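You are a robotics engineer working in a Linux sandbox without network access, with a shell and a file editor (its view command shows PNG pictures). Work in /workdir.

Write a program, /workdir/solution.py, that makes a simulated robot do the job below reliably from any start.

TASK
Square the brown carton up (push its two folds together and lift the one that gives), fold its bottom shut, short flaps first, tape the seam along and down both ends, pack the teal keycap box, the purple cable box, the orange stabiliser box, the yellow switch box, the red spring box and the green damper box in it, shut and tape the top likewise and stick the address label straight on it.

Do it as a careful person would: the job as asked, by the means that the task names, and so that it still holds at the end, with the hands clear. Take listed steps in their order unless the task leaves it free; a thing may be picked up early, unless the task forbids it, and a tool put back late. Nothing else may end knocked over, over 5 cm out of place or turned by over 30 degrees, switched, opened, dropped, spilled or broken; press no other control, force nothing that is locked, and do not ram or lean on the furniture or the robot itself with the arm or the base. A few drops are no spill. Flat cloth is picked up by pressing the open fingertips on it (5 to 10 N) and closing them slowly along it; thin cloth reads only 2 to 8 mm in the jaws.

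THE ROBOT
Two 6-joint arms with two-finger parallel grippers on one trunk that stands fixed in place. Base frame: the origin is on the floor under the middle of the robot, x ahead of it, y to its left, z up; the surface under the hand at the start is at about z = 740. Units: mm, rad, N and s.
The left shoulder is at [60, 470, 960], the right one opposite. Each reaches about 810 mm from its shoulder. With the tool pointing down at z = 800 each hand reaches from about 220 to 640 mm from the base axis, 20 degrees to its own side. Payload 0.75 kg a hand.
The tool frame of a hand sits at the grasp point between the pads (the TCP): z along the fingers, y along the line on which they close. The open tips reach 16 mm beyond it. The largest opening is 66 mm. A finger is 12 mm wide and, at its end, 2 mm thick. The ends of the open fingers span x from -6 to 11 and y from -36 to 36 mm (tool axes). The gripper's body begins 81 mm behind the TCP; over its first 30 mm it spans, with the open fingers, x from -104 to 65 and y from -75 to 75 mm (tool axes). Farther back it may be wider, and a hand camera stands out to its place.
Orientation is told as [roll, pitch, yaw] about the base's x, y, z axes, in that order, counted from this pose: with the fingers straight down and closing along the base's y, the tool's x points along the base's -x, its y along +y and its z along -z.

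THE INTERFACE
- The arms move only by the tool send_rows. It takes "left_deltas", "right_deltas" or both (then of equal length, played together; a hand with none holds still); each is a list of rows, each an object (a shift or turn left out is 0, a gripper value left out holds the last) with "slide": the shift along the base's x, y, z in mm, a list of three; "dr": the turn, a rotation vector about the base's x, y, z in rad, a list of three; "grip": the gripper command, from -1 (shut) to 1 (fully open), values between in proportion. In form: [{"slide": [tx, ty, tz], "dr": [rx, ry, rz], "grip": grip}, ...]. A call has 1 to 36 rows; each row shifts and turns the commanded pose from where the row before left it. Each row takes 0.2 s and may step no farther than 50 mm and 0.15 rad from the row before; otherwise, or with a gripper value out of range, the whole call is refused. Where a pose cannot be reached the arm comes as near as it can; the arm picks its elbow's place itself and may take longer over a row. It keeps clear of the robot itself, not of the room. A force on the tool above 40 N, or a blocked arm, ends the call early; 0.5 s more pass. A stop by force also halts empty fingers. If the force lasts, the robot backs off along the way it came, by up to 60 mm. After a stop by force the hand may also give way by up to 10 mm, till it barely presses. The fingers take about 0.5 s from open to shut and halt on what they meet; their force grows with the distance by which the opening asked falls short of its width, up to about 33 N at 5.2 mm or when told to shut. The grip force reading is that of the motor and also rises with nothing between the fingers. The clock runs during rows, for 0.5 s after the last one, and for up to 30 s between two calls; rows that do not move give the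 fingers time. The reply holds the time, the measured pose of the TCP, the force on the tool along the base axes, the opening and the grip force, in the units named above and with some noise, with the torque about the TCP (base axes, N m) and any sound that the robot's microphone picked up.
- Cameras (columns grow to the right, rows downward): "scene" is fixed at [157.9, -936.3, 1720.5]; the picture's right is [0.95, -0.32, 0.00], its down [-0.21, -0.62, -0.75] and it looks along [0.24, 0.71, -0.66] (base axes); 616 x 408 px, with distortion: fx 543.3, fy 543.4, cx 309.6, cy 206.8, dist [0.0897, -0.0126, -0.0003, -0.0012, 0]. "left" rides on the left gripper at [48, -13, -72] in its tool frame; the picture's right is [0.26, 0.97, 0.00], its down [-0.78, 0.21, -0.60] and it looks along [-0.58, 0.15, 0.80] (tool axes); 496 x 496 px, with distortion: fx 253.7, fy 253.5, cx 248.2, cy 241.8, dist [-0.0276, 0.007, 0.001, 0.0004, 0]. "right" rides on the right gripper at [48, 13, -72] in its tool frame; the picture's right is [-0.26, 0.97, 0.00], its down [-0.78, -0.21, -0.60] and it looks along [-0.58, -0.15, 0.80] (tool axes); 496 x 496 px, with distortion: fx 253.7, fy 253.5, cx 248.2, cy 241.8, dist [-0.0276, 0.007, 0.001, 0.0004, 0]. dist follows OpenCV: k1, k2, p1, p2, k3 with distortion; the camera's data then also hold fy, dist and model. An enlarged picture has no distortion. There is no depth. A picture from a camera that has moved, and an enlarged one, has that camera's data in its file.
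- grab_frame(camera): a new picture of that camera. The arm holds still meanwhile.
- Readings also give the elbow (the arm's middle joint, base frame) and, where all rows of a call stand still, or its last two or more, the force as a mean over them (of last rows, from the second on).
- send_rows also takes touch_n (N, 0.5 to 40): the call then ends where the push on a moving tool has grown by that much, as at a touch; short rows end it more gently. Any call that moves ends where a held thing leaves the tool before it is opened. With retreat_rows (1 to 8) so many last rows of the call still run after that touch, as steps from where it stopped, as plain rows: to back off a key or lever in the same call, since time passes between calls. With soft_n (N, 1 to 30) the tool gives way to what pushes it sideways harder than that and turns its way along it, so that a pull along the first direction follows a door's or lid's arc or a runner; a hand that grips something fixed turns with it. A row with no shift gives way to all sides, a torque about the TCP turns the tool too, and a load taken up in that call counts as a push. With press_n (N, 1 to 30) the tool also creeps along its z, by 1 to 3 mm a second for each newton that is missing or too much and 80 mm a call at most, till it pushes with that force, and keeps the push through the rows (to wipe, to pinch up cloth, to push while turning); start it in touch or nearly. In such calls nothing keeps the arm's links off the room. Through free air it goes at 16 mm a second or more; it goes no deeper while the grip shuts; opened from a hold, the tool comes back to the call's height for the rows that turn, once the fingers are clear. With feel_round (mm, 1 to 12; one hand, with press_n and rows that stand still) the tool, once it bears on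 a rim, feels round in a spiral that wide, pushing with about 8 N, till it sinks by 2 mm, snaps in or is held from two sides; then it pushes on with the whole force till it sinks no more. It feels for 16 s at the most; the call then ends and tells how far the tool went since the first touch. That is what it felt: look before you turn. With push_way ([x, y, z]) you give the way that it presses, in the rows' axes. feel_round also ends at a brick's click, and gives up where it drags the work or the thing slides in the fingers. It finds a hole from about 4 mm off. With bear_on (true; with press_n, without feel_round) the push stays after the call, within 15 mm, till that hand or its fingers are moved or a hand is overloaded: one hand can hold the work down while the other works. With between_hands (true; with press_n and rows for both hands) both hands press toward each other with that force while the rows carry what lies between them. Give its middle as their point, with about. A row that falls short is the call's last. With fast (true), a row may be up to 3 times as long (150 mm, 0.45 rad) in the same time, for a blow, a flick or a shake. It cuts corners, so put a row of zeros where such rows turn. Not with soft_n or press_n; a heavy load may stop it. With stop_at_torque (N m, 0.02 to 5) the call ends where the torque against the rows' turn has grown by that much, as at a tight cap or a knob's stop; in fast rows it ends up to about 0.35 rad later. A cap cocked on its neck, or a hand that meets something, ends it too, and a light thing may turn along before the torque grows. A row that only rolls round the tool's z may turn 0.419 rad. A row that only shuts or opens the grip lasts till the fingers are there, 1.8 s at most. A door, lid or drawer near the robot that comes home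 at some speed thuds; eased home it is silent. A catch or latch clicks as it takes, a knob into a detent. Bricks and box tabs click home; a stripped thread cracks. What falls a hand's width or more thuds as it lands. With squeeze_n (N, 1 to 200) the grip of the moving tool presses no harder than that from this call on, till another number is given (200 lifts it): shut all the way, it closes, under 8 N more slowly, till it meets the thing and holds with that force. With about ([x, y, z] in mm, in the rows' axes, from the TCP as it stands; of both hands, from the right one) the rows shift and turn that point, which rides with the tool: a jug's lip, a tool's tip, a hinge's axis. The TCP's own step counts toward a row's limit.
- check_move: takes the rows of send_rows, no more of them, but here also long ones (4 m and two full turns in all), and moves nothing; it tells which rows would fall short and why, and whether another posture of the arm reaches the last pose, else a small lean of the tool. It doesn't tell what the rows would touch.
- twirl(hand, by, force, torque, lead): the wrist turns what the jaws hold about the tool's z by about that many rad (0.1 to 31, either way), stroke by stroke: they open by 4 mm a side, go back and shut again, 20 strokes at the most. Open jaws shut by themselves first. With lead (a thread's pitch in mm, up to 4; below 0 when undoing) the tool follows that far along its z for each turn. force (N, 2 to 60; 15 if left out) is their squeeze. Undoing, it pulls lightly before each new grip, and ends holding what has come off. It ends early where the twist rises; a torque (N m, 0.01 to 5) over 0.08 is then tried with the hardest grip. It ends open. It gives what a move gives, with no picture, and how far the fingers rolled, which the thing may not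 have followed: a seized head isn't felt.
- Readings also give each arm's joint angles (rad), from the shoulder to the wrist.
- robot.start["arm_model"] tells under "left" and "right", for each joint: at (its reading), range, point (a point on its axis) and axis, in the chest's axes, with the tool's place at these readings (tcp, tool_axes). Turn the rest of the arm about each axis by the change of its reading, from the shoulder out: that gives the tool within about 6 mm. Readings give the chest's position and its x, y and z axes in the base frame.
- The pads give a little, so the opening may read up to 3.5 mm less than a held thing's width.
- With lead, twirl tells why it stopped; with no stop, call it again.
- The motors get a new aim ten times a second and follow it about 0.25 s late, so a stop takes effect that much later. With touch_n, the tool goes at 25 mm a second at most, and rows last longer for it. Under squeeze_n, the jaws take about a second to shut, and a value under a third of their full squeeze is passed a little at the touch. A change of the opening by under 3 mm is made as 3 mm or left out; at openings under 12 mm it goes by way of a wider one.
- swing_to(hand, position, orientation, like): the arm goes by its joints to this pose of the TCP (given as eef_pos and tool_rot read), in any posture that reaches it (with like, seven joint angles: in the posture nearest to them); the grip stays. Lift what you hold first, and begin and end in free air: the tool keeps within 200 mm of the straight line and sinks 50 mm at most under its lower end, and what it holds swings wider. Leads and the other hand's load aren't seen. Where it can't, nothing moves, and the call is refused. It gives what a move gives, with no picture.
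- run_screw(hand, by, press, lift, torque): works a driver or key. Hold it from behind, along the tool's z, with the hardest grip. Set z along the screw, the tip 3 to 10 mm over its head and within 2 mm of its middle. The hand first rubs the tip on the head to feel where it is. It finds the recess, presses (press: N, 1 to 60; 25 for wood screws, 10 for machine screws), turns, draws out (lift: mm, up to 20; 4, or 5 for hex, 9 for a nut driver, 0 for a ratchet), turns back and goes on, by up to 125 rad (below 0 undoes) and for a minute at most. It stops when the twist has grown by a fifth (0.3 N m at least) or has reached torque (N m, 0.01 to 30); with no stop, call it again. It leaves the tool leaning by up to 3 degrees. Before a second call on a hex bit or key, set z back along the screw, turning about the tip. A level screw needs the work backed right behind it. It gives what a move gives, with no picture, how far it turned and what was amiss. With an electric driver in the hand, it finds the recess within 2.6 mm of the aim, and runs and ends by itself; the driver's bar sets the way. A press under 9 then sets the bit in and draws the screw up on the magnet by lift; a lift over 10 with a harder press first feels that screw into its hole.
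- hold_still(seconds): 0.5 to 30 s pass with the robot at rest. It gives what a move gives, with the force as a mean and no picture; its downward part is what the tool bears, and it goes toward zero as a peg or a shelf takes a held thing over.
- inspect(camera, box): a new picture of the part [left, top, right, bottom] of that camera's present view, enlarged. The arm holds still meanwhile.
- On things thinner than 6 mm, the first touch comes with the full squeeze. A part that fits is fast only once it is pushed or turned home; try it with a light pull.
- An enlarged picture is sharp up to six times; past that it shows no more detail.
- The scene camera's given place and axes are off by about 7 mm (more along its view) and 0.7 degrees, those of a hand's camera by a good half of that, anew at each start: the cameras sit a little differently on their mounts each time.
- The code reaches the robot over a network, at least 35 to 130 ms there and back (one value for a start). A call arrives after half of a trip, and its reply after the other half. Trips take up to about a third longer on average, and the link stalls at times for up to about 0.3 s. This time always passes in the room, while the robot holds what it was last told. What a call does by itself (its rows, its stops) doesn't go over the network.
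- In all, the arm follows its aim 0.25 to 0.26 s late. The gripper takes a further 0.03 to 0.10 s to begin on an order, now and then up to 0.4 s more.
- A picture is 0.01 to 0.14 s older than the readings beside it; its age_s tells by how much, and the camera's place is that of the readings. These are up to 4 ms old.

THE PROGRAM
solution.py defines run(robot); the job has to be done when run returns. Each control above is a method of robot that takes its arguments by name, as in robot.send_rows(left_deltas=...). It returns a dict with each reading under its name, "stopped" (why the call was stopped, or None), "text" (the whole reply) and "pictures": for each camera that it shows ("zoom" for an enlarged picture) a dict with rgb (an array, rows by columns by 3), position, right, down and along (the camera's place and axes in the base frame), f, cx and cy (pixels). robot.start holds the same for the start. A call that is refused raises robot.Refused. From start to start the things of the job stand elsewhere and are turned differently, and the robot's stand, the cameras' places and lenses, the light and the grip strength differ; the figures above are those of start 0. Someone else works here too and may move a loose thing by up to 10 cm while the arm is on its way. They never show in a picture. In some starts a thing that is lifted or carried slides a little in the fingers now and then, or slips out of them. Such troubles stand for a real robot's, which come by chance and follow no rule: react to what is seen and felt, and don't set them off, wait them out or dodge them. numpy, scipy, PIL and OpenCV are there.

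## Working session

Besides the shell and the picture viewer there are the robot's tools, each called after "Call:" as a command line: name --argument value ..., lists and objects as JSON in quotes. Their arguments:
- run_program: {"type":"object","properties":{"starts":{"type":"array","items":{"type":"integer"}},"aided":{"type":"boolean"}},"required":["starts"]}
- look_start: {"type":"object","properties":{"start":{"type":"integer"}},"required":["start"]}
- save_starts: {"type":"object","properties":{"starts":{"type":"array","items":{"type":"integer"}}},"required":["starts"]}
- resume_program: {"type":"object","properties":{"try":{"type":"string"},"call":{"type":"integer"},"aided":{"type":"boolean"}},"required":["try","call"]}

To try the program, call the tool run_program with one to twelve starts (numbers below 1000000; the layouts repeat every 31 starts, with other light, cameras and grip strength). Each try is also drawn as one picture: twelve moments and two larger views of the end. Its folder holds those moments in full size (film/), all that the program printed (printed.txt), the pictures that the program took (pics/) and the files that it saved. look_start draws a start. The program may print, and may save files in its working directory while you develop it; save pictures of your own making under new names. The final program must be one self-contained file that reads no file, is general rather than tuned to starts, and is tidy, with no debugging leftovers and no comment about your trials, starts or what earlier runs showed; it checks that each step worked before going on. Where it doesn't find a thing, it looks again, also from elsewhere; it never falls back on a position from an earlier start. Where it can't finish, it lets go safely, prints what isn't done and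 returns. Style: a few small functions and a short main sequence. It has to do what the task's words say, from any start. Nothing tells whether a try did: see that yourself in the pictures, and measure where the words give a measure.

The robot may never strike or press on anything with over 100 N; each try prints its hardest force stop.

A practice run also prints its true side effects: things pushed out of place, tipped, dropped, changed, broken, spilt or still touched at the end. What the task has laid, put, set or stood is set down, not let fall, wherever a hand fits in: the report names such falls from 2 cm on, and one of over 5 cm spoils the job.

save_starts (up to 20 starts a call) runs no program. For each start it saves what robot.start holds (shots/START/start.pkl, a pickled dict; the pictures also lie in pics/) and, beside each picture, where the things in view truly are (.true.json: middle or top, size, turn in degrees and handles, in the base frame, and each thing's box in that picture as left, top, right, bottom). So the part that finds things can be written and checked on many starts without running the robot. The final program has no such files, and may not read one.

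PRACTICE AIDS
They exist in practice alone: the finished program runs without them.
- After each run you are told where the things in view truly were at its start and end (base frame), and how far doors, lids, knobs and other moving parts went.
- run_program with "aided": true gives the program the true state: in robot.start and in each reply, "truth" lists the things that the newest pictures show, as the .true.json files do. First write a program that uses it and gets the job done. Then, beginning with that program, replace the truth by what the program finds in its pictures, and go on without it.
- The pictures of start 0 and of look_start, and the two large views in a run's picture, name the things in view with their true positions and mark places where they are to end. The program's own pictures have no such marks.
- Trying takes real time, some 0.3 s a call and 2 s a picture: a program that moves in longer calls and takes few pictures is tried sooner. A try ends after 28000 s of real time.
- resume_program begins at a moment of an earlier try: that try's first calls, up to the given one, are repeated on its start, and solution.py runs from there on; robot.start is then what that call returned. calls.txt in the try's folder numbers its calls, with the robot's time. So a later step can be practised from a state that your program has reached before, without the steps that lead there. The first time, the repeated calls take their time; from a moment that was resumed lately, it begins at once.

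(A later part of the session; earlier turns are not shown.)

```bash
cd /workdir; cat src/e_job.py
```

```text
from d_ways import *


# ---------------------------------------------------------------- the job

LOOKOUTS = np.radians([[33, 12, 75, 21, 104, 90], [31, 6, 81, 48, 75, 61], [51, -2, 89, 3, 67, 118], [68, 1, 113, -19, 61, 71],
                       [22, 3, 76, -7, 96, -40], [-9, -21, 104, 0, 98, -29], [-23, -36, 137, 70, 75, 21]])
SEARCH = [(480, 330), (480, -330), (450, 60), (450, -60), (330, 420), (620, 380), (400, -480)]
REST = np.radians([10, -30, 105, 0, 75, 0])
PACKING = level(364, 26, TABLE + 50, -21)          # where the open carton is within reach for packing and for taping


def require(condition, complaint):
    if not condition:
        raise Failed(complaint)


class Watcher(Rig):
    """The robot and what it knows of the things before it. A thing that is not among the obstacles is held or lost."""

    def __init__(self, robot):
        super().__init__(robot)
        self.at, self.table, self.carton, self.outcomes = {}, None, None, []
        self.lifted, self.home = {}, None          # the grasps of things not yet set down; where the tape gun belongs

    def view(self, arm):
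        return View(self.robot.grab_frame(camera=arm.side)["pictures"][arm.side], arm)

    def look(self, arm, point, distance=390, steeper=0):
        poses = [T for T in looks(arm, point, distance, steeper)
                 if any(abs(q[4]) > 0.5 and self.clearance(arm, q) > 30 for q in arm.postures(T))]
        require(poses, f"the {arm.side} hand finds no place to look from")
        self.travel(arm, *[[T] for T in poses], grip=None if arm.holds else 1)
        return self.view(arm)

    def rest(self, arm):
        self.travel(arm, [arm.true(REST)])

    def note(self, name, pose):
        self.at[name], self.obstacles[name] = pose, placed(pose, bulk(name))
        if name == "gun" and name not in self.lifted and (self.home is None or not alike(pose, self.home, 32, 16)):
            self.home = pose
        return pose

    def survey(self):
        """Look the table over from many sides, which also shows how the arms err, and find every thing."""
        views = []
        for q in LOOKOUTS:
            self.play({arm: arm.sweep(q) for arm in self.arms}, free=True)
            views += [self.view(arm) for arm in self.arms]
        require(calibrate(self.arms, views) > 200, "the pictures share too little to tell where the hands are")
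        for arm in self.arms:
            arm.white = np.median([view.white / view.white[1] for view in views if view.arm is arm], axis=0)
        for view in views:
            view.balance()
        self.table = table_top(views)
        too_high = np.median([self.search(name, views)[2, 3] - THINGS[name][2] - TABLE for name in BOXES])
        for arm in self.arms:
            arm.base = shifted(arm.base, -too_high * UP)
        for view in views:
            view.place()
        for name in THINGS:
            self.search(name, views)
        flat, _ = self.at.pop("flat carton"), self.obstacles.pop("flat carton")
        cartons = [Carton(None).moved(flat @ level(0, 0, 0, yaw) @ frame(p=(-80, 0, 75))) for yaw in (0, 180)]
        self.adopt(max((carton.match(views) for carton in cartons), key=lambda found: found[0])[1])

    def search(self, name, views=()):
        """Find a thing anywhere on the table, looking from more and more places."""
        views, anywhere = list(views), np.maximum.accumulate(self.table) & (PLAN[..., 0] < 770)
        places = ([self.at[name][:2, 3]] if name in self.at else []) + SEARCH
        while True:
            pose = locate(name, views, anywhere, last=self.at.get(name)) if views else None
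            if pose is not None:
                return self.note(name, pose)
            require(places, f"found no {name} thing")
            x, y = places.pop(0)
            views.append(self.look(self.arms[int(y < 0)], vec(x, y, TABLE), 380))
            tipped = locate_tipped_gun(views[-1], anywhere) if name == "gun" and name in self.lifted else None
            if tipped is not None:
                self.lay_gun_flat(tipped)
                views = [self.look(self.right, tipped[:3, 3], 380)]

    def search_carton(self, name):
        """Whether a lost box has fallen into the open carton."""
        middle = self.carton.pose()[:3, 3]
        for distance, steeper in ((300, 28), (245, 20)):
            pose = locate(name, [self.look(self.left, middle, distance, steeper)], around(middle, 105), TABLE + vec(7, 43, 79))
            if pose is not None and self.carton.contains(pose):
                self.note(name, pose)
                return True
        return False

    def lay_gun_flat(self, pose):
        """Right the tape gun after a fall has left it on its edge."""
        ways = [righting(pose, self.home, dip, roll) for dip in (60, 80) for roll in (0, 180)]
        way = ways[self.travel(self.right, *ways, grip=0.42)]
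        for poses, grip in ((way[1:2], -1), (way[2:5], 1)):
            self.go(self.right, *poses, step=10)
            self.grip(self.right, grip)
        self.go(self.right, *way[5:], free=True)

    def recheck(self, arm, name):
        """Look at a thing from where the hand is, and make sure that it has not been moved."""
        before, _ = self.at[name], self.obstacles.pop(name)
        pose = locate(name, [self.view(arm)], around(before[:3, 3], 130), [before[2, 3] - THINGS[name][2]], before)
        require(pose is not None, f"the {name} thing is gone")
        self.note(name, pose)
        require(alike(pose, before, 18, 11.5), f"the {name} thing has been moved")

    def adopt(self, carton):
        self.carton, self.outcomes, self.obstacles["carton"] = carton, [], [carton.bulk()]

    def see_carton(self, *arms):
        """Look at the carton, and tell from the pictures whether it is as before or one of the outcomes of the last move."""
        options = self.outcomes + [self.carton]
        self.obstacles["carton"] = [options[0].bulk()]
        for distance, enough in ((390, 0.62), (470, 0.58), (330, 0.5)):
            views = [self.look(arm, options[0].bulk()[0][:3, 3], distance) for arm in arms or self.arms]
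            found = [carton.match(views) for carton in options]
            if max(share for share, _ in found) < enough:
                found += [carton.moved(seek(carton.blocks(), "card", views, 120, 35) @ carton.pose()).match(views) for carton in options]
            share, carton = max(found, key=lambda option: option[0])
            if share > enough:
                self.adopt(carton)
                return carton
        raise Failed("the carton is not as it should be")

    def hold(self, arm, name, hold):
        arm.carry(name, hold, corners(bulk(name)), *LOADS[name])

    def seat(self, arm):
        """Measure how the held thing sits in the hand."""
        view, name = self.view(arm), arm.holds
        tool = view.pose @ inverse(arm.eye @ arm.mount)
        x, _, length = fit(lambda x: placed(tool @ nudge(x) @ inverse(arm.hold), THINGS[name][1]), "cool" if name == "gun" else name,
                           [view], np.zeros(6), [0.02, 0.1, 0.02, 8, 2, 8], (30, 20, 10, 5, 3))
        if length > 35:
            self.hold(arm, name, arm.hold @ inverse(nudge(x)))

    def perform(self, ways, step=12, free=False):
        """Bring the shut hands to their ways and move them along these together."""
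        for arm, way in ways.items():
            self.travel(arm, way, grip=-1)
        self.together(ways, step, free)

    def wait(self, seconds):
        self.robot.hold_still(seconds=seconds)


class Mover(Watcher):
    """Takes things and puts them down."""

    def approach(self, arm, name, holds, far, near, opening):
        """Bring the open hand to a thing in the best of these grasps, looking on the way, and give that grasp."""
        ways = [[clear_of(name, T, far), T, shifted(T, (far + 15) * UP)] for T in self.at[name] @ np.array(holds)]
        hold = holds[self.travel(arm, *ways, grip=1)]
        for _ in range(2):
            self.recheck(arm, name)
            self.settle(arm, clear_of(name, self.at[name] @ hold, near))
        self.go(arm, self.at[name] @ hold, step=10, grip=opening)
        return hold

    def take(self, arm, name, holds, seated=None):
        """Pick a box or the tape gun up. seated: the grasp that results, if the thing rights itself in the fingers."""
        far, near, opening, squeeze, least, most = (100, 50, 0.3, 200, 17, 27) if name == "gun" else (60, 36, 1, 20, 30, 62)
        if self.carton.contains(self.at[name]):
            far, opening = 150, 0.75
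        hold = self.approach(arm, name, holds, far, near, opening)
        del self.obstacles[name]
        if not least < self.grip(arm, -1, squeeze) < most:
            self.grip(arm, 1)
            raise Failed(f"the fingers missed the {name} thing")
        self.lifted[name] = hold if seated is None else seated
        self.hold(arm, name, self.lifted[name])
        self.go(arm, shifted(self.at[name] @ hold, (far + 15) * UP), step=12, free=True)
        require(arm.gap > least, f"the {name} thing slipped")

    def put(self, arm, *ways):
        """Carry the held thing along the best of these ways of its own and set it down at the end."""
        name, way = arm.holds, ways[self.travel(arm, *[[pose @ arm.hold for pose in way] for way in ways])]
        require(arm.gap > 17, f"the {name} thing slipped")
        self.seat(arm)
        if name == "gun":          # if its head has sunk in the fingers, the table lifts it again
            self.hold(arm, name, frame(self.lifted[name][:3, :3], arm.hold[:3, 3]))
        tools = [pose @ arm.hold for pose in way]
        self.go(arm, *tools[1:-1], free=True)
        self.go(arm, (tools[-1], -(2 + 0.7 * arm.weight) * UP), step=7)
        require(not self.carton.contains(way[-1]) or (arm.true() - tools[-1])[2, 3] < 14, f"the {name} box does not go into its place")
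        arm.carry()
        self.grip(arm, 0.2 if name == "gun" else 0.6)
        self.note(name, way[-1])
        del self.lifted[name]
        self.go(arm, clear_of(name, tools[-1], 55), *tools[-3::-1], free=True)

    def put_back(self, arm):
        """Set the held thing down where it was. The tape gun may go a little aside, so that the hand has room."""
        if arm.holds == "gun":
            spots = [self.home @ level(0, aside, 0, yaw) for aside, yaw in ((0, 0), (0, -10), (0, 10), (18, -12))]
            spots = [spot for spot in spots if self.can_hold(arm, "gun", spot @ GUN_GRASP)] or spots[-1:]
        else:
            spots = either_way(self.at[arm.holds])
        self.put(arm, *map(lowering, spots))

    def take_gun(self):
        """Pick the tape gun up. If the hand has no room for that, first take it from higher up and set it aside."""
        right, pose = self.right, self.at["gun"]
        steep = [H for H in STEEP_GRASPS if self.can_hold(right, "gun", pose @ H)]
        if steep and not self.can_hold(right, "gun", pose @ GUN_GRASP):
            self.take(right, "gun", steep)
            self.put_back(right)
        self.take(right, "gun", [GUN_GRASP])

    def let_go(self):
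        """Draw the hands clear of whatever they touch, and put back a box or the gun that they hold."""
        for arm in self.arms:
            if arm.holds in LOADS and arm.gap < 17:
                arm.carry()
            if not arm.holds and 0.8 < arm.gap < 40:
                self.grip(arm, arm.gap / 33 - 0.4)
            arm.anchor()
            if self.clearance(arm, arm.q) < 25:
                T = shifted(backed(arm.true(), 45), 5 * UP)
                with suppress(Failed):
                    self.go(arm, T, shifted(T, 70 * UP), free=True)
        for arm in self.arms:
            if arm.holds in LOADS:
                self.rest(self.arms[arm is self.left])
                self.put_back(arm)

    def can_hold(self, arm, name, T, more=()):
        """Whether the open hand can be at T, with nothing but the named thing near it."""
        return (max(arm.stretch(T), arm.stretch(backed(T, 60))) < 590 and bool(arm.postures(T))
                and distance(self.things(name) + list(more), apply(T, HULL)).min() > 2)

    def grasps(self, arm, name, box, leans=LEANS, off=0, more=()):
        """The leans in which the arm can take a box, the most upright first, each with the tool's poses on the box."""
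        for lean in leans:
            holds = [H for H in box_grasps(*lean, off) if self.can_hold(arm, name, box @ H, more)]
            if holds:
                yield lean, holds

    def carry(self, arm, name, spots):
        """Move a box to the first of the spots that its hand can reach."""
        options = list(self.grasps(arm, name, self.at[name]))
        for spot in spots:
            for (pitch, _), holds in options:
                seated = box_grasps(pitch, 0)[0]
                ways = [way for way in map(lowering, either_way(spot)) if self.can_hold(arm, name, way[-1] @ seated) and arm.stretch(way[0] @ seated) < 610]
                if ways:
                    self.take(arm, name, holds, seated)
                    return self.put(arm, *ways)
        raise Failed(f"there is no room within reach for the {name} box")

    def free_spots(self, name, room, standing, leans):
        """Places on the table, outside the room that the work needs, from which the left hand can take a box."""
        half, found = THINGS[name][1][0][1], []
        gaps = distance(self.things(name) + room, cells(TABLE + 10).reshape(-1, 3)).reshape(self.table.shape)
        for yaw in (90, 0, 45, 135):
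            needed = footprint([(HERE, half), (HERE, vec(12, 36, 1))], yaw) < 8
            fits = cv2.erode(((gaps > 0) & self.table).astype(np.uint8), needed.astype(np.uint8), borderValue=0)[::2, ::2]
            found += [(x - 2 * y + 15 * (yaw != 90), level(x, y, TABLE + half[2], yaw)) for x, y in PLAN[::2, ::2][fits > 0] if x > 285 and y > 0]
        for _, spot in sorted(found, key=lambda option: option[0]):
            if any(self.grasps(self.left, name, spot, leans, SLOTS[name][4], standing)):
                yield spot


class Job(Mover):
    """The steps of the task. Each can be begun again after a mishap."""

    def recover(self):
        """Get the hands clear and find out anew where things are."""
        self.let_go()
        if self.carton is not None:
            self.see_carton()
            for name in set(self.at) - set(self.obstacles):
                if not (name in BOXES and self.carton.under and self.search_carton(name)):
                    self.search(name)

    def plan_work(self):
        """Choose where the carton is to lie and stand, clear of the tape gun."""
        edge = apply(self.at["gun"], ROLL[:3, 3])[1] + 54
        fold = max(edge + 50, -250)
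        self.flat, self.slide = level(400, fold + 195, TABLE + 8, -90), max(65, fold + 215)
        self.standing = level(385, max(15, edge + 138), TABLE + 129, -90)
        self.taping = level(385 - 0.6 * max(0, edge + 147), max(-20, edge + 127), TABLE + 129, -22)

    def middle(self):
< truncated lines 289-332 >
...h) for _, push, dip in steps]],
                       right: [lifting(felt, 2, 24), *[lifting(felt, skew, 0, push) for skew, push, _ in steps]]}, 7)
        self.wait(3)
        self.go(right, *[lifting(felt, skew, 0, 2) for skew in (75, 60)], lifting(felt, 45, 15), lifting(felt, 32, 30), free=True)
        self.go(left, at_fold(F, 50, -15, lift=5), at_fold(F, 55, -30, lift=60), free=True)

    def bend_over(self):
        """Raise the half open carton and bend it on so far that it springs back to square."""
        left, right, skew = self.left, self.right, min(self.carton.skew, 80)
        F = level(*self.carton.place[:2], TABLE, self.carton.place[3])
        slide = max(0, self.slide - 80 + apply(inverse(F), self.flat[:3, 3])[0])
        steps = [(max(a, skew), part * slide) for a, part in ((0, 0), (45, 0), (62, 0), (70, 0), (82, 0.3), (92, 1))]
        ways = {left: [at_fold(F, 55, -14, lift=45), at_fold(F, 55, -14, lift=4), *[at_fold(F, 60 - a / 5.5, x, 4, 4 + (a > 65)) for a, x in steps]],
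                right: [cradling(F, skew, 65, 25, lift=50), cradling(F, skew, 65, 25),
                        *[cradling(F, a, np.interp(a, [70, 92], [65, 60]), x, 4) for a, x in steps]]}
        beyond = [cradling(F, skew, 58, slide, 2, down=down) for skew, down in ((97, 12), (110, 11), (125, 9), (135, 7))]
        self.outcomes = [self.carton.moved(F @ frame(p=(x, 0, 83)), skew=skew) for x, skew in ((slide + 15, 90), (slide, 55), (slide / 2, 50))]
        self.travel(left, ways[left], grip=-1)
        self.travel(right, ways[right] + beyond, grip=0.515)
        right.carry(point=TIP + [0, 25, 0])
        self.together(ways, 10)
        self.go(right, beyond[0], step=6)
        self.go(left, at_fold(F, 45, slide - 35, lift=30), at_fold(F, 60, slide - 200, lift=120), step=25, free=True)
        self.go(right, *beyond[1:], step=8)
        self.wait(5)
        self.go(right, *[cradling(F, skew, 58, slide, down=1) for skew in (125, 110, 95)], cradling(F, 85, 55, slide + 20, lift=45), free=True)
        right.carry()

    def square_up(self):
        if self.carton.skew < 15:
            self.lay_ready()
            self.break_open()
            require(self.see_carton().skew > 15, "the fold did not lift")
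        if abs(self.carton.skew - 90) > 8:
            self.bend_over()
            require(abs(self.see_carton().skew - 90) <= 8, "the carton does not stay square")

    def stand(self, arm, goal):
        """Take the carton by a long flap and carry it, just clear of the table, till it stands bottom up at goal."""
        carton, way = self.carton, []
        for t in np.linspace(0, 1, 9):
            tilt, T = carton.tilt * (1 - t), blend(level(*carton.place), goal, t)
            T[2, 3] = TABLE + 12 + 129 * np.cos(np.radians(tilt)) + 83 * np.sin(np.radians(tilt))
            way.append(pinching(arm, T @ frame(about([1, 0, 0], tilt))))
        T, self.outcomes = pinching(arm, carton.pose()), [carton.moved(goal, tilt=0)]
        self.travel(arm, [shifted(backed(T, 50), 12 * UP), T] + way, grip=0.4)
        self.settle(arm, shifted(backed(T, 42), 9 * UP))
        self.go(arm, backed(T, 22), T, step=12)
        require(0.8 < self.grip(arm, -1) < 7, "the fingers missed the flap")
        self.go(arm, *way)
        self.go(arm, pinching(arm, goal), step=6)
        self.grip(arm, 0.2)
        self.settle(arm, backed(arm.true(), 70))
        require(self.see_carton().stands_at(goal, 25, 12) and self.carton.tilt == 0, "the carton does not stand at its place")

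    def stand_up(self):
        if self.carton.tilt:
            self.stand(self.right, self.standing)

    def expect_folds(self, sides, angle):
        self.outcomes = [self.carton.folded(some, angle) for some in (sides, sides[:1], sides[1:])]

    def fold(self, ways, sides, angle):
        """Bend two flaps at once, hold them till the creases have set, and see that they spring back to about this angle."""
        self.expect_folds(sides, angle)
        self.perform({arm: way for arm, (way, _) in ways.items()})
        self.wait(5)
        self.together({arm: back for arm, (_, back) in ways.items()}, free=True)
        require(np.abs(self.see_carton().flaps[sides] - angle).max() < 22, "a flap is not folded")

    def fold_short_flaps(self):
        self.fold({arm: tucking(arm, self.carton.pose(), 90 * arm.sign) for arm in self.arms}, SHORT, 92)

    def fold_long_flaps(self):
        if self.carton.flaps[LEFT] < 20 and not self.carton.stands_at(self.taping, 15, 8):
            self.rest(self.right)
            self.stand(self.left, self.taping)
        self.fold({arm: closing(arm, self.carton) for arm in self.arms}, LONG, 50)

    def roll(self, B, *places, push=(0, 0), step=7):
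        """Take the roller through these places, pushing along the seam and upward with these forces."""
        right, self.sounds = self.right, ""
        poses = [(rolling(B, *place) @ right.hold, B[:3, [0, 2]] @ push) for place in places]
        try:
            self.go(right, *poses, step=step)
        except Failed:          # the tape ties the gun to the carton, so the best way out is on
            require(right.gap > 17, "the tape gun slipped")
            self.go(right, poses[-1], step=step / 2)

    def start_tape(self, B):
        """Stick the end of the tape on the far wall and draw it up to the edge."""
        for force in (9, 11, 13):
            self.roll(B, (156, 45, 15), (145, 15, 5), (138, 0, 5), step=10)
            self.roll(B, (128, 0, 5), (128, 40, 12), push=(-force, 0), step=4)
            if "rip" in self.sounds:
                return self.roll(B, (118, 68, 20), (108, 70, 20), step=5)
        raise Failed("the tape does not take")

    def cut_tape(self, B):
        """Tip the gun till its blade meets the tape, which is kept taut."""
        for x, z, lean in ((-128, 0, 46), (-130, 0, 39), (-132, 0, 32), (-135, 2, 25), (-138, 5, 18)):
            self.roll(B, (x, z, lean), push=(11, -1))
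            if "snap" in self.sounds:
                return self.roll(B, (-165, z, lean), (-175, 90, lean), step=12)
        raise Failed("the tape was not cut")

    def tape(self):
        """Run the tape up the far end, along the seam and down the near end, and cut it."""
        left, right, place = self.left, self.right, PACKING if self.carton.under else self.taping
        self.adopt(self.carton.folded(LONG, 50))
        if not self.carton.stands_at(place, 22, 10):
            self.move_carton(place)
        self.take_gun()
        self.seat(right)
        B = self.see_carton(left).pose()
        way, aside = straddling(B)
        self.travel(left, way + aside, grip=1)
        self.settle(left, way[0][0])
        self.go(left, *way[1:], step=8)
        self.obstacles["carton"] = [self.carton.folded(LONG, 90).bulk()]
        self.travel(right, [rolling(B, *place) @ right.hold for place in
                            ((160, 95, 30), (156, 45, 15), (138, 0, 5), (115, 65, 15), (0, 65, 15), (-115, 65, 45), (-130, -10, 55), (-130, -10, 30))])
        self.seat(right)
        self.start_tape(B)
        self.roll(B, (108, 63, 20), (-5, 63, 15), push=(0, -12))
        self.go(left, *aside, step=12)
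        way, back = steadying(B)
        self.travel(left, way, grip=-1)
        self.go(left, *way[1:], step=10)
        self.roll(B, (-105, 63, 45), push=(0, -12))
        self.roll(B, (-130, 60, 52), push=(0, -6))
        self.roll(B, (-135, 36, 54))
        self.roll(B, (-128, 36, 54), (-128, 3, 53), push=(12, -1), step=5)
        self.cut_tape(B)
        self.go(left, *back, free=True)
        self.adopt(self.carton.folded(LONG, 90))
        B = self.see_carton(left).pose()
        require(shows_tape(self.view(left), B), "the tape does not lie along the seam")
        self.rest(left)

    def return_gun(self):
        if "gun" in self.lifted:
            if not self.right.holds:
                self.take_gun()
            self.put_back(self.right)

    def move_carton(self, goal, over=False):
        """Carry the carton to goal between the open hands."""
        carton = self.carton
        ways = {arm: clamping(arm, carton.pose(), goal, over) for arm in self.arms}
        self.outcomes = [carton.moved(goal, skew=180 - carton.skew, flaps=np.zeros(4), under=90) if over else carton.moved(goal)]
        for arm, (way, back) in ways.items():
            self.travel(arm, way + back, grip=0.7)
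        self.together({arm: way for arm, (way, _) in ways.items()}, 18)
        self.together({arm: back for arm, (_, back) in ways.items()}, 8, free=True)
        self.see_carton()

    def turn_over(self):
        if not self.carton.under:
            self.move_carton(PACKING, over=True)
        require(self.carton.under, "the carton is not turned over")
        if not self.carton.stands_at(PACKING, 15, 7):
            self.move_carton(PACKING)

    def spread_flaps(self):
        self.fold({arm: spreading(arm, self.carton.pose()) for arm in self.arms}, LONG, -57)

    def pack(self, name):
        left, (x, y, height, yaw, off), standing = self.left, SLOTS[name], self.obstacles["carton"]
        inside = self.carton.contains(self.at[name])
        if inside:
            lies = inverse(self.carton.pose()) @ self.at[name]
            if abs(lies[2, 3] + 25 - height) < 12 and any(alike(lies, spot, 12, 12) for spot in either_way(level(x, y, 0, yaw))):
                return
            holds = [min(box_grasps(0, 0, off), key=lambda H: np.abs(apply(lies @ H, [-20, 0, 0])[0]))]
        else:
            if not any(self.grasps(left, name, self.at[name], LEANS[:1], off)):
                self.carry(left, name, self.free_spots(name, standing, standing, LEANS[:1]))
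            _, holds = next(self.grasps(left, name, self.at[name], LEANS[:1], off), (None, None))
            require(holds, f"the {name} box is out of reach")
        self.take(left, name, holds, box_grasps(0, 0, off)[0])
        self.put(left, *stowing(left, (self.carton if inside else self.see_carton(self.right)).pose(), name))

    def shut_top(self):
        """Fold the short flaps, and hold the far one down till a long flap lies on it."""
        left, right, B = self.left, self.right, self.see_carton().pose()
        if self.carton.flaps[LEFT] > 20:
            return self.fold({arm: closing(arm, self.carton) for arm in self.arms}, LONG, 50)
        way, back = tucking(left, B, 90)
        self.perform({left: way[:1] + way, right: holding_down(B)})
        self.wait(5)
        self.go(left, *back, free=True)
        self.adopt(self.carton.folded(SHORT, 92))
        self.expect_folds(LONG, 50)
        way, back = closing(left, self.carton)
        self.perform({left: way})
        T = holding_down(B)[-1][0]
        self.go(right, T, backed(T, 110), free=True)
        other, away = closing(right, self.carton)
        self.perform({right: other})
        self.wait(5)
        self.together({left: back, right: away}, free=True)
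        require(self.see_carton().flaps[LONG].min() > 38, "a long flap is not folded")

    def take_label(self):
        """Pinch the end of the label that stands out from the feeder, and peel it off."""
        right = self.right
        self.approach(right, "label", [PEELING], 60, 42, 0.6)
        T, out = self.at["label"] @ PEELING, -self.at["label"][:3, 0]
        self.grip(right, -1)
        right.carry("label", LABEL_GRASP, [[50, y, -30] for y in (-38, 38)], 0, (-38, 0, 0), (-38, 0, 0))
        self.go(right, *[shifted(T, back * out + lift * UP) for back, lift in ((0, 15), (15, 45), (30, 120))], step=6, free=True)

    def stick_label(self):
        """Lay the label on the top, free end first, and press it down."""
        left, right, B = self.left, self.right, self.carton.pose()
        if not right.holds:
            self.take_label()
        hover, press = laying(B, 42, 15), dabbing(B, 45, -38)
        self.travel(left, [backed(press[0][0], 130), *press], grip=1)
        self.travel(right, [laying(B, rise, lift) @ LABEL_GRASP for rise, lift in ((42, 40), (42, 15), (0, 0))])
        self.go(right, hover @ LABEL_GRASP, free=True)
        x, _, length = fit(lambda x: bent_label(hover @ level(*x[:4]), x[4]), "white", [self.view(left)], [0, 0, 0, 0, 12], [4, 4, 1.5, 6, 8])
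        if length < 20:
            right.carry()
            raise Failed("the label is not in the hand")
        hold = inverse(level(*x[:4])) @ LABEL_GRASP
        self.go(right, *[laying(B, rise) @ hold for rise in (42, 32, 21, 10, 0)], step=6)
        self.grip(left, -1)
        self.go(left, *press[:3], step=8)
        self.grip(right, -0.65)
        right.carry()
        T = laying(B, 0) @ hold
        self.go(right, backed(T, 32), shifted(backed(T, 45), 70 * UP), step=8, free=True)
        self.rest(right)
        self.go(left, press[3])

    def smooth_label(self):
        """Press the label down all over, and see that it lies straight."""
        left, B = self.left, self.carton.pose()
        self.perform({left: [step for x in (22, -16, 60) for y in (-38, -14, -62) for step in dabbing(B, x, y)]}, 10)
        self.settle(left, backed(left.true(), 80))
        middle = apply(B, [22, -38, 52])
        label = locate("label", [self.look(left, middle, 300)], around(middle, 40), [middle[2] - 75], level(*middle, self.carton.place[3]))
        require(label is not None and label[:3, 0] @ B[:3, 0] > 0.99, "the label does not lie straight on the carton")
        self.rest(left)


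def attempt(job, step):
    """Do a step; after a mishap get clear, look again and begin it anew. Tells whether it is done."""
    for number in range(7):
        try:
            if number:
                job.recover()
            step()
            return True
        except (Failed, job.robot.Refused) as reason:
            print("Mishap:", reason)
    return False


def plan_of(job):
    return [("look round", job.survey), ("choose the places", job.plan_work), ("make room", job.clear_room),
            ("square the carton up", job.square_up), ("stand it on its top", job.stand_up),
            ("fold the short flaps", job.fold_short_flaps), ("fold the long flaps", job.fold_long_flaps),
            ("tape the bottom", job.tape), ("put the tape gun back", job.return_gun),
            ("turn the carton over", job.turn_over), ("open it wide", job.spread_flaps),
            *[(f"pack the {name} box", lambda name=name: job.pack(name)) for name in BOXES],
            ("shut the top", job.shut_top), ("tape the top", job.tape), ("put the tape gun back", job.return_gun),
            ("stick the label on", job.stick_label), ("smooth it down", job.smooth_label)]


def run(robot):
    job = Job(robot)
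    steps = plan_of(job)
    for number, (_, step) in enumerate(steps):
        if not attempt(job, step):
            with suppress(Failed, robot.Refused):
                job.let_go()
                job.grip(job.right, 1)
            print("Not done:", ", ".join(name for name, _ in steps[number:]))
            return
    print("The carton is packed, taped and labelled.")
```

```bash
cd /workdir; sed -n 286,335p src/e_job.py; cat src/d_ways.py
```

```text
        self.taping = level(385 - 0.6 * max(0, edge + 147), max(-20, edge + 127), TABLE + 129, -22)

    def middle(self):
        """The middle of the flat carton."""
        return level(*self.carton.place) @ frame(p=(80, 0, -75))

    def clear_room(self):
        """Set aside the boxes that lie where the carton and the hands need room, or where the left hand cannot get at them."""
        left, standing = self.left, [block(PACKING, (-125, -155, -50), (125, 155, 130))]
        room = [(blend(self.middle(), self.flat, t), vec(205, 136, 50)) for t in np.linspace(0, 1, 6)] + standing
        room += [block(self.flat, (-345, -48, -50), (0, 48, 50)), block(self.flat, (self.slide - 330, -110, -50), (0, 110, 50)),
                 block(PACKING, (-40, 0, -50), (40, 245, 50))]
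        for name in sorted(BOXES, key=lambda name: -self.at[name][1, 3]):
            if not any(self.grasps(left, name, self.at[name])):
                spot = apply(self.middle(), np.clip(apply(inverse(self.middle()), [380, 30, 0]), [-140, -70, 22], [140, 70, 22]))
                self.carry(self.right, name, [level(*spot, yaw) for yaw in (45, 20, 70, 0, 90, 135)])
                self.rest(self.right)
            if distance(room, corners(self.obstacles[name])).min() < 0 or not any(self.grasps(left, name, self.at[name], more=standing)):
                self.carry(left, name, chain(*[self.free_spots(name, room, standing, leans) for leans in (LEANS[:1], LEANS[:25])]))

    def lay_ready(self):
        """Slide the flat carton to where it is to be squared up."""
        for _ in range(9):
            if self.carton.stands_at(self.flat @ frame(p=(-80, 0, 0)), 14, 5):
                return
            start = self.middle()
            turning = np.clip(heading(start[:3, :3].T @ self.flat[:3, 0]), -40, 40)
            end = level(*self.flat[:2, 3], start[2, 3], self.carton.place[3] + turning)
            self.outcomes = [self.carton.moved(end @ frame(p=(-80, 0, 75)))]
            self.perform({arm: dragging(arm, start, end) for arm in self.arms}, 15, free=True)
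            self.see_carton()
        raise Failed("the flat carton does not slide into place")

    def feel_table(self, arm, T):
        """Set the shut fingertips on the table at T, and tell by how much it lies higher than thought."""
        self.go(arm, shifted(T, 12 * UP), (T, -9 * UP), step=7)
        return apply(arm.true(), TIP + [[x, y, 0] for x in (-8.5, 8.5) for y in (-2, 2)])[:, 2].min() - TABLE

    def break_open(self):
        """Push the folds of the flat carton together and lift the one that gives."""
        left, right, F = self.left, self.right, level(*self.carton.place[:2], TABLE, self.carton.place[3]) @ frame(p=(-10, 0, 0))
        steps = [(2, 0, 55), (2, 8, 55), (12, 10, 55), (13, 22, 55), (20, 18, 55), (32, 10, 55), (50, 5, 50), (70, 4, 46), (85, 4, 43)]
        self.outcomes = [self.carton.moved(shifted(F, 83 * UP), skew=skew) for skew in (32, 60)]
        self.travel(left, [at_fold(F, 55, lift=45), at_fold(F, 55), at_fold(F, 43)], grip=-1)
        self.travel(right, [lifting(F, 2, 24, lift=45), lifting(F, 2, 24), lifting(F, 85)], grip=-1)
        felt = shifted(F, self.feel_table(right, lifting(F, 2, 24)[0]) * UP)
        self.together({left: [at_fold(F, 55, lift=3), *[at_fold(F, dip, 0, push) for _, push, dip in steps]],
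                       right: [lifting(felt, 2, 24), *[lifting(felt, skew, 0, push) for skew, push, _ in steps]]}, 7)
        self.wait(3)
        self.go(right, *[lifting(felt, skew, 0, 2) for skew in (75, 60)], lifting(felt, 45, 15), lifting(felt, 32, 30), free=True)
from c_things import *


# ---------------------------------------------------------------- ways for the hands: lists of poses, some with a push

LEANS = sorted(product(range(-48, 49, 12), range(-32, 33, 8)), key=lambda lean: lean[0] ** 2 + 2 * lean[1] ** 2)          # pitch and sideways
SLOTS = {"teal": (63, 28, 0, 0, 30), "purple": (63, -28, 0, 0, 30), "orange": (-14, 0, 0, 90, 0),          # x, y, height and yaw in the
         "yellow": (58, 28, 36, 0, 14), "red": (58, -28, 36, 0, 14), "green": (0, 0, 36, 90, 0)}          # carton; grasp off the middle
GUN_GRASP, *STEEP_GRASPS = (frame(pointing(0, dip, 180), (-45, -17, -1)) for dip in (41, 58, 54, 63))
LABEL_GRASP = tip_at((-38, -10, 0), pointing(40, 0, 90))
PEELING = frame(rot_y(np.radians(30)), (-25, 0, 0)) @ frame(p=(25, 0, 0)) @ LABEL_GRASP          # the label's end gets bent upward


def looks(arm, point, distance, steeper):
    """Poses from which the hand's camera sees a point, a little above the middle of its picture."""
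    bearing = heading(point - arm.shoulder)
    return [frame(R @ about([1, 0, 0], -12), point - distance * R[:, 2]) @ inverse(arm.eye)
            for steep, swing in ((52, 0), (52, -25), (65, 0), (52, 25), (40, 0), (80, 0))
            for R in (pointing(bearing + swing * arm.sign, steep + steeper, roll) for roll in (-90, 90))]


def box_grasps(pitch, side, off=0):
    """Tool poses on a box, from either end, the camera toward its longer part."""
    return [frame(about(UP, yaw) @ about([1, 0, 0], side)) @ frame(pointing(0, 90 - pitch, 180), (-off, 0, 13 + abs(side) / 10)) for yaw in (0, 180)]


def clear_of(name, T, distance):
    """The pose of a hand on its way to the grasp T, or from it."""
    return shifted(T, distance * UP) if name == "gun" else backed(T, distance)


def either_way(spot):
    return [spot, spot @ level(0, 0, 0, 180)]


def lowering(spot):
    """The way of a thing down on a spot."""
    return [shifted(spot, lift * UP) for lift in (85, 22, 0)]


def righting(G, home, dip, roll):
    """Take the tape gun that stands on its edge by the handle, and lean it over its place till it settles on its plate."""
    def at(lean, lift):
        return shifted(G, (home - G)[:3, 3] * [1, 1, 0] * (lean > 0)) @ frame(about([1, 0, 0], -lean) @ pointing(0, dip, roll), (-55, 0, lift - 19))

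    return [backed(at(0, 0), 90), at(0, 0), at(0, 70), at(55, 70), at(55, 24), backed(at(55, 24), 60), backed(at(30, 70), 80)]


def dragging(arm, start, end):
    """Press on the flat carton and slide it from one pose of its middle to another."""
    spot = blend(start, end, 0.5)[:3, :3].T @ [0, -105 * arm.sign, 0] + 3 * UP
    R = pointing(heading(apply(start, spot) - arm.shoulder), 65)
    tips = [tip_at(apply(blend(start, end, t), spot), R) for t in np.linspace(0, 1, 6)]
    return [shifted(tips[0], 50 * UP), shifted(tips[0], 8 * UP), *[(T, -9 * UP) for T in tips], tips[-1], shifted(tips[-1], 50 * UP)]


def at_fold(F, dip, slide=0, push=0, lift=0):
    """The left fingertips against the fold that stays on the table. F lies under the middle of the lowest wall."""
    return F @ tip_at((slide - 117, 0, 1 + lift), pointing(0, dip, -90)), F[:3, :3] @ [push, 0, -4 * (push > 0) * (lift == 0)]


def rising_fold(skew, slide, push):
    """The place of the fold that gives, and a push from it toward the other fold."""
    fold = vec(115 + 160 * np.cos(np.radians(skew)), 0, 3 + 160 * np.sin(np.radians(skew)))
    return fold + [slide, 0, 0], push * unit(vec(-115, 0, 3) - fold)


def lifting(F, skew, slide=0, push=0, lift=0):
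    """The shut right fingertips against the fold that gives."""
    fold, force = rising_fold(skew, slide + 3, push)
    return F @ tip_at(fold + (lift - 5) * UP, pointing(180, np.interp(skew, [12, 70], [72, 52]), 90)), F[:3, :3] @ force


def cradling(F, skew, dip, slide=0, push=0, lift=0, down=0):
    """The right hand, 50 mm open, round the fold that has risen."""
    (fold, force), (t, d) = rising_fold(skew, slide + 3, push), np.radians([skew, dip])
    upper = fold + [-50 * (np.sin(d) + np.cos(d) / np.tan(max(t, d))), 0, 3 + lift]
    return F @ tip_at(upper, pointing(180, dip, 90), TIP + [0, 25, 0]), F[:3, :3] @ force - down * UP


def pinching(arm, B):
    """Fingers round the flap of the left wall, leaning toward the hand's own end of it."""
    return B @ frame(pointing(90 + 90 * arm.sign, 56), (35 * arm.sign, 81.5, 113))


def on_flap(B, side, angle, point, R, push=0):
    """The fingertips at a point of a flap (along it, inward, out from its hinge), turned by R in the axes of its wall."""
    W = wall(B, side)
    hinge = flap(W, side, angle)
    return tip_at(apply(hinge, point), W[:3, :3] @ R), push * hinge[:3, 1]


def tucking(arm, B, roll):
    """Fold the short flap at the hand's own end deep into the carton, so that it springs back to level only."""
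    def at(angle, off=6, push=1.0):
        radius, dip = (np.interp(angle, [0, 45, 90, 152], values) for values in ([62, 55, 44, 34], [28, 32, 52, 82]))
        return on_flap(B, FAR if arm.sign > 0 else NEAR, angle, (0, -off, radius), pointing(90, dip, roll), push * 270 / radius)

    way = [at(0, 35, 0), at(0, 10, 0), *[at(angle) for angle in (10, 25, 45, 60, 75, 90, 110, 130, 152)]]
    return way, [at(angle, 10, 0) for angle in (125, 100, 75)] + [shifted(at(75)[0], 80 * UP)]


def holding_down(B):
    """Fold the far flap with the side of the right fingers and press it on the boxes under it; as many poses as in tucking."""
    def at(angle, off=8, push=0, down=0):
        radius, along, dip = (np.interp(angle, [0, 45, 98], values) for values in ([62, 55, 50], [0, -10, -30], [58, 62, 74]))
        T, force = on_flap(B, FAR, angle, (along, -off, radius), pointing(0, dip, 180), push)
        return T, force - down * UP

    way = [at(0, 35), at(0, 12), *[at(angle, 8, 4.5) for angle in (15, 30, 45, 60, 75, 90)], *[at(98, 3, 0, 16)] * 3]
    return [shifted(way[0][0], 50 * UP)] + way


def spreading(arm, B):
    """Bend the long flap on the hand's own side outward."""
    def at(angle, inward=4, radius=55, push=0):
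        R = pointing(90, np.interp(-angle, [0, 90], [55, 75]), 90 * arm.sign)
        return on_flap(B, RIGHT if arm.sign > 0 else LEFT, angle, (0, inward, radius), R, push)

    way = [at(0, 35, 120), at(0, 35), at(0, 8), *[at(angle, push=-4.5) for angle in range(-20, -101, -20)]]
    return way, [at(-75, 8), at(-55, 15), shifted(at(-55, 15)[0], 70 * UP)]


def closing(arm, carton):
    """Fold the long flap on the hand's own side down on the short ones."""
    def at(angle, off=7, push=0):
        R = pointing(90, np.interp(angle, [-30, 30, 90], [18, 25, 30]))
        return on_flap(carton.pose(), side, angle, (0, -off, 58), R, push)

    side = RIGHT if arm.sign > 0 else LEFT
    start = carton.flaps[side]
    first = at(start, 25)[0]
    way = [backed(first, 45), first, *[at(angle, 7, 4.5) for angle in np.linspace(start + 8, 78, 8)], at(90, 5, 13 if carton.under else 6)]
    return way, [at(65, 12), at(40, 25), backed(at(40, 25)[0], 50)]


def clamping(arm, start, end, over):
    """Clamp the carton between the open hands and carry it from start to end, turning it over on the way if asked to."""
    def at(axis, dip, half_turns=0.0, off=0, push=13, down=0):
        T = axis @ frame(rot_y(np.pi * half_turns)) @ tip_at((0, -arm.sign * (83 + off), 0), pointing(90 * arm.sign, dip, 180))
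        return T, arm.sign * push * axis[:3, 1] - down * UP

    first, last, high = shifted(start, (15 - 30 * over) * UP), shifted(end, 15 * UP), level(420, 0, TABLE + 185, -8)
    dip, turned = (14, 0) if over else (-14, 1)
    way = [at(shifted(first, 50 * UP), dip, turned, 45, 0), at(first, dip, turned, 14, 0), at(first, dip, turned),
           at(shifted(first, 18 * UP), 0.85 * dip, turned)]
    if over:
        way += [at(blend(first, high, 0.7), 4), *[at(high, 0, t) for t in np.linspace(0, 1, 13)], at(blend(last, high, 0.6), -4, 1)]
    return way + [at(shifted(last, 18 * UP), -14, 1)], [at(last, -14, 1, down=1), at(last, -14, 1, 14, 0), at(shifted(last, 60 * UP), -14, 1, 45, 0)]


def stowing(arm, B, name):
    """The ways of a box into its slot, from either end of it; where the arm would be too short, the box leans toward it."""
    def at(short, aside, lift, end):
        box = B @ level(x - short, y + aside, height - 25 + lift, yaw + end)
        lean = np.clip((arm.stretch(box @ arm.hold) - 578) / 210, 0, 0.3)
        return frame(turn(lean * unit(np.cross(UP, arm.shoulder - box[:3, 3]))) @ box[:3, :3], box[:3, 3])

    x, y, height, yaw, off = SLOTS[name]
    short = 8 if x > 60 else 0
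    steps = ((short, max(0, 25 - y), 160 - height), (short, 0, 105 - height), (short, 0, 12), (0, 0, 0))
    return [[at(*step, end) for step in steps] for end in ((0,) if off else (0, 180))]


def rolling(B, x, z, lean):
    """The pose of the tape gun with its roller at this place over the seam and its handle leaning toward the near end."""
    return B @ frame(rot_z(-np.pi / 2) @ about([1, 0, 0], lean) @ rot_y(np.pi / 2), (x, 0, z)) @ inverse(ROLLER)


def straddling(B):
    """The open left fingers press both long flaps down at the near end, and later leave to the side."""
    way = [(B @ tip_at((-70, y, z), pointing(0, 45, 180)), -down * UP)
           for y, z, down in ((0, 130, 0), (0, 75, 2), (0, 53, 8), (0, 53, 14), (0, 75, 0), (80, 85, 0), (150, 120, 0))]
    return way[:4], way[4:]


def steadying(B):
    """The shut left fingers press on the shut carton beside the seam, and later leave."""
    way = [(B @ tip_at((-10, y, z), pointing(-75, 40)), -down * UP) for y, z, down in ((150, 130, 0), (65, 70, 0), (62, 51, 3), (62, 51, 18))]
    return way, way[2::-1]


def laying(B, rise, lift=0):
    """The pose of the held end of the label, when its free end lies on the right half of the top and rises by this angle."""
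    return B @ frame(rot_y(np.radians(rise)), (79, -38, 52 + lift)) @ frame(rot_y(np.radians(31 - rise)), (-76, 0, 0)) @ frame(p=(19, 0, 0))


def dabbing(B, x, y):
    """The shut left fingers press on the top."""
    return [(B @ tip_at((x, y, z), pointing(-100, 62, -90)), -down * UP) for z, down in ((68, 0), (54, 8), (54, 8), (68, 0))]
```

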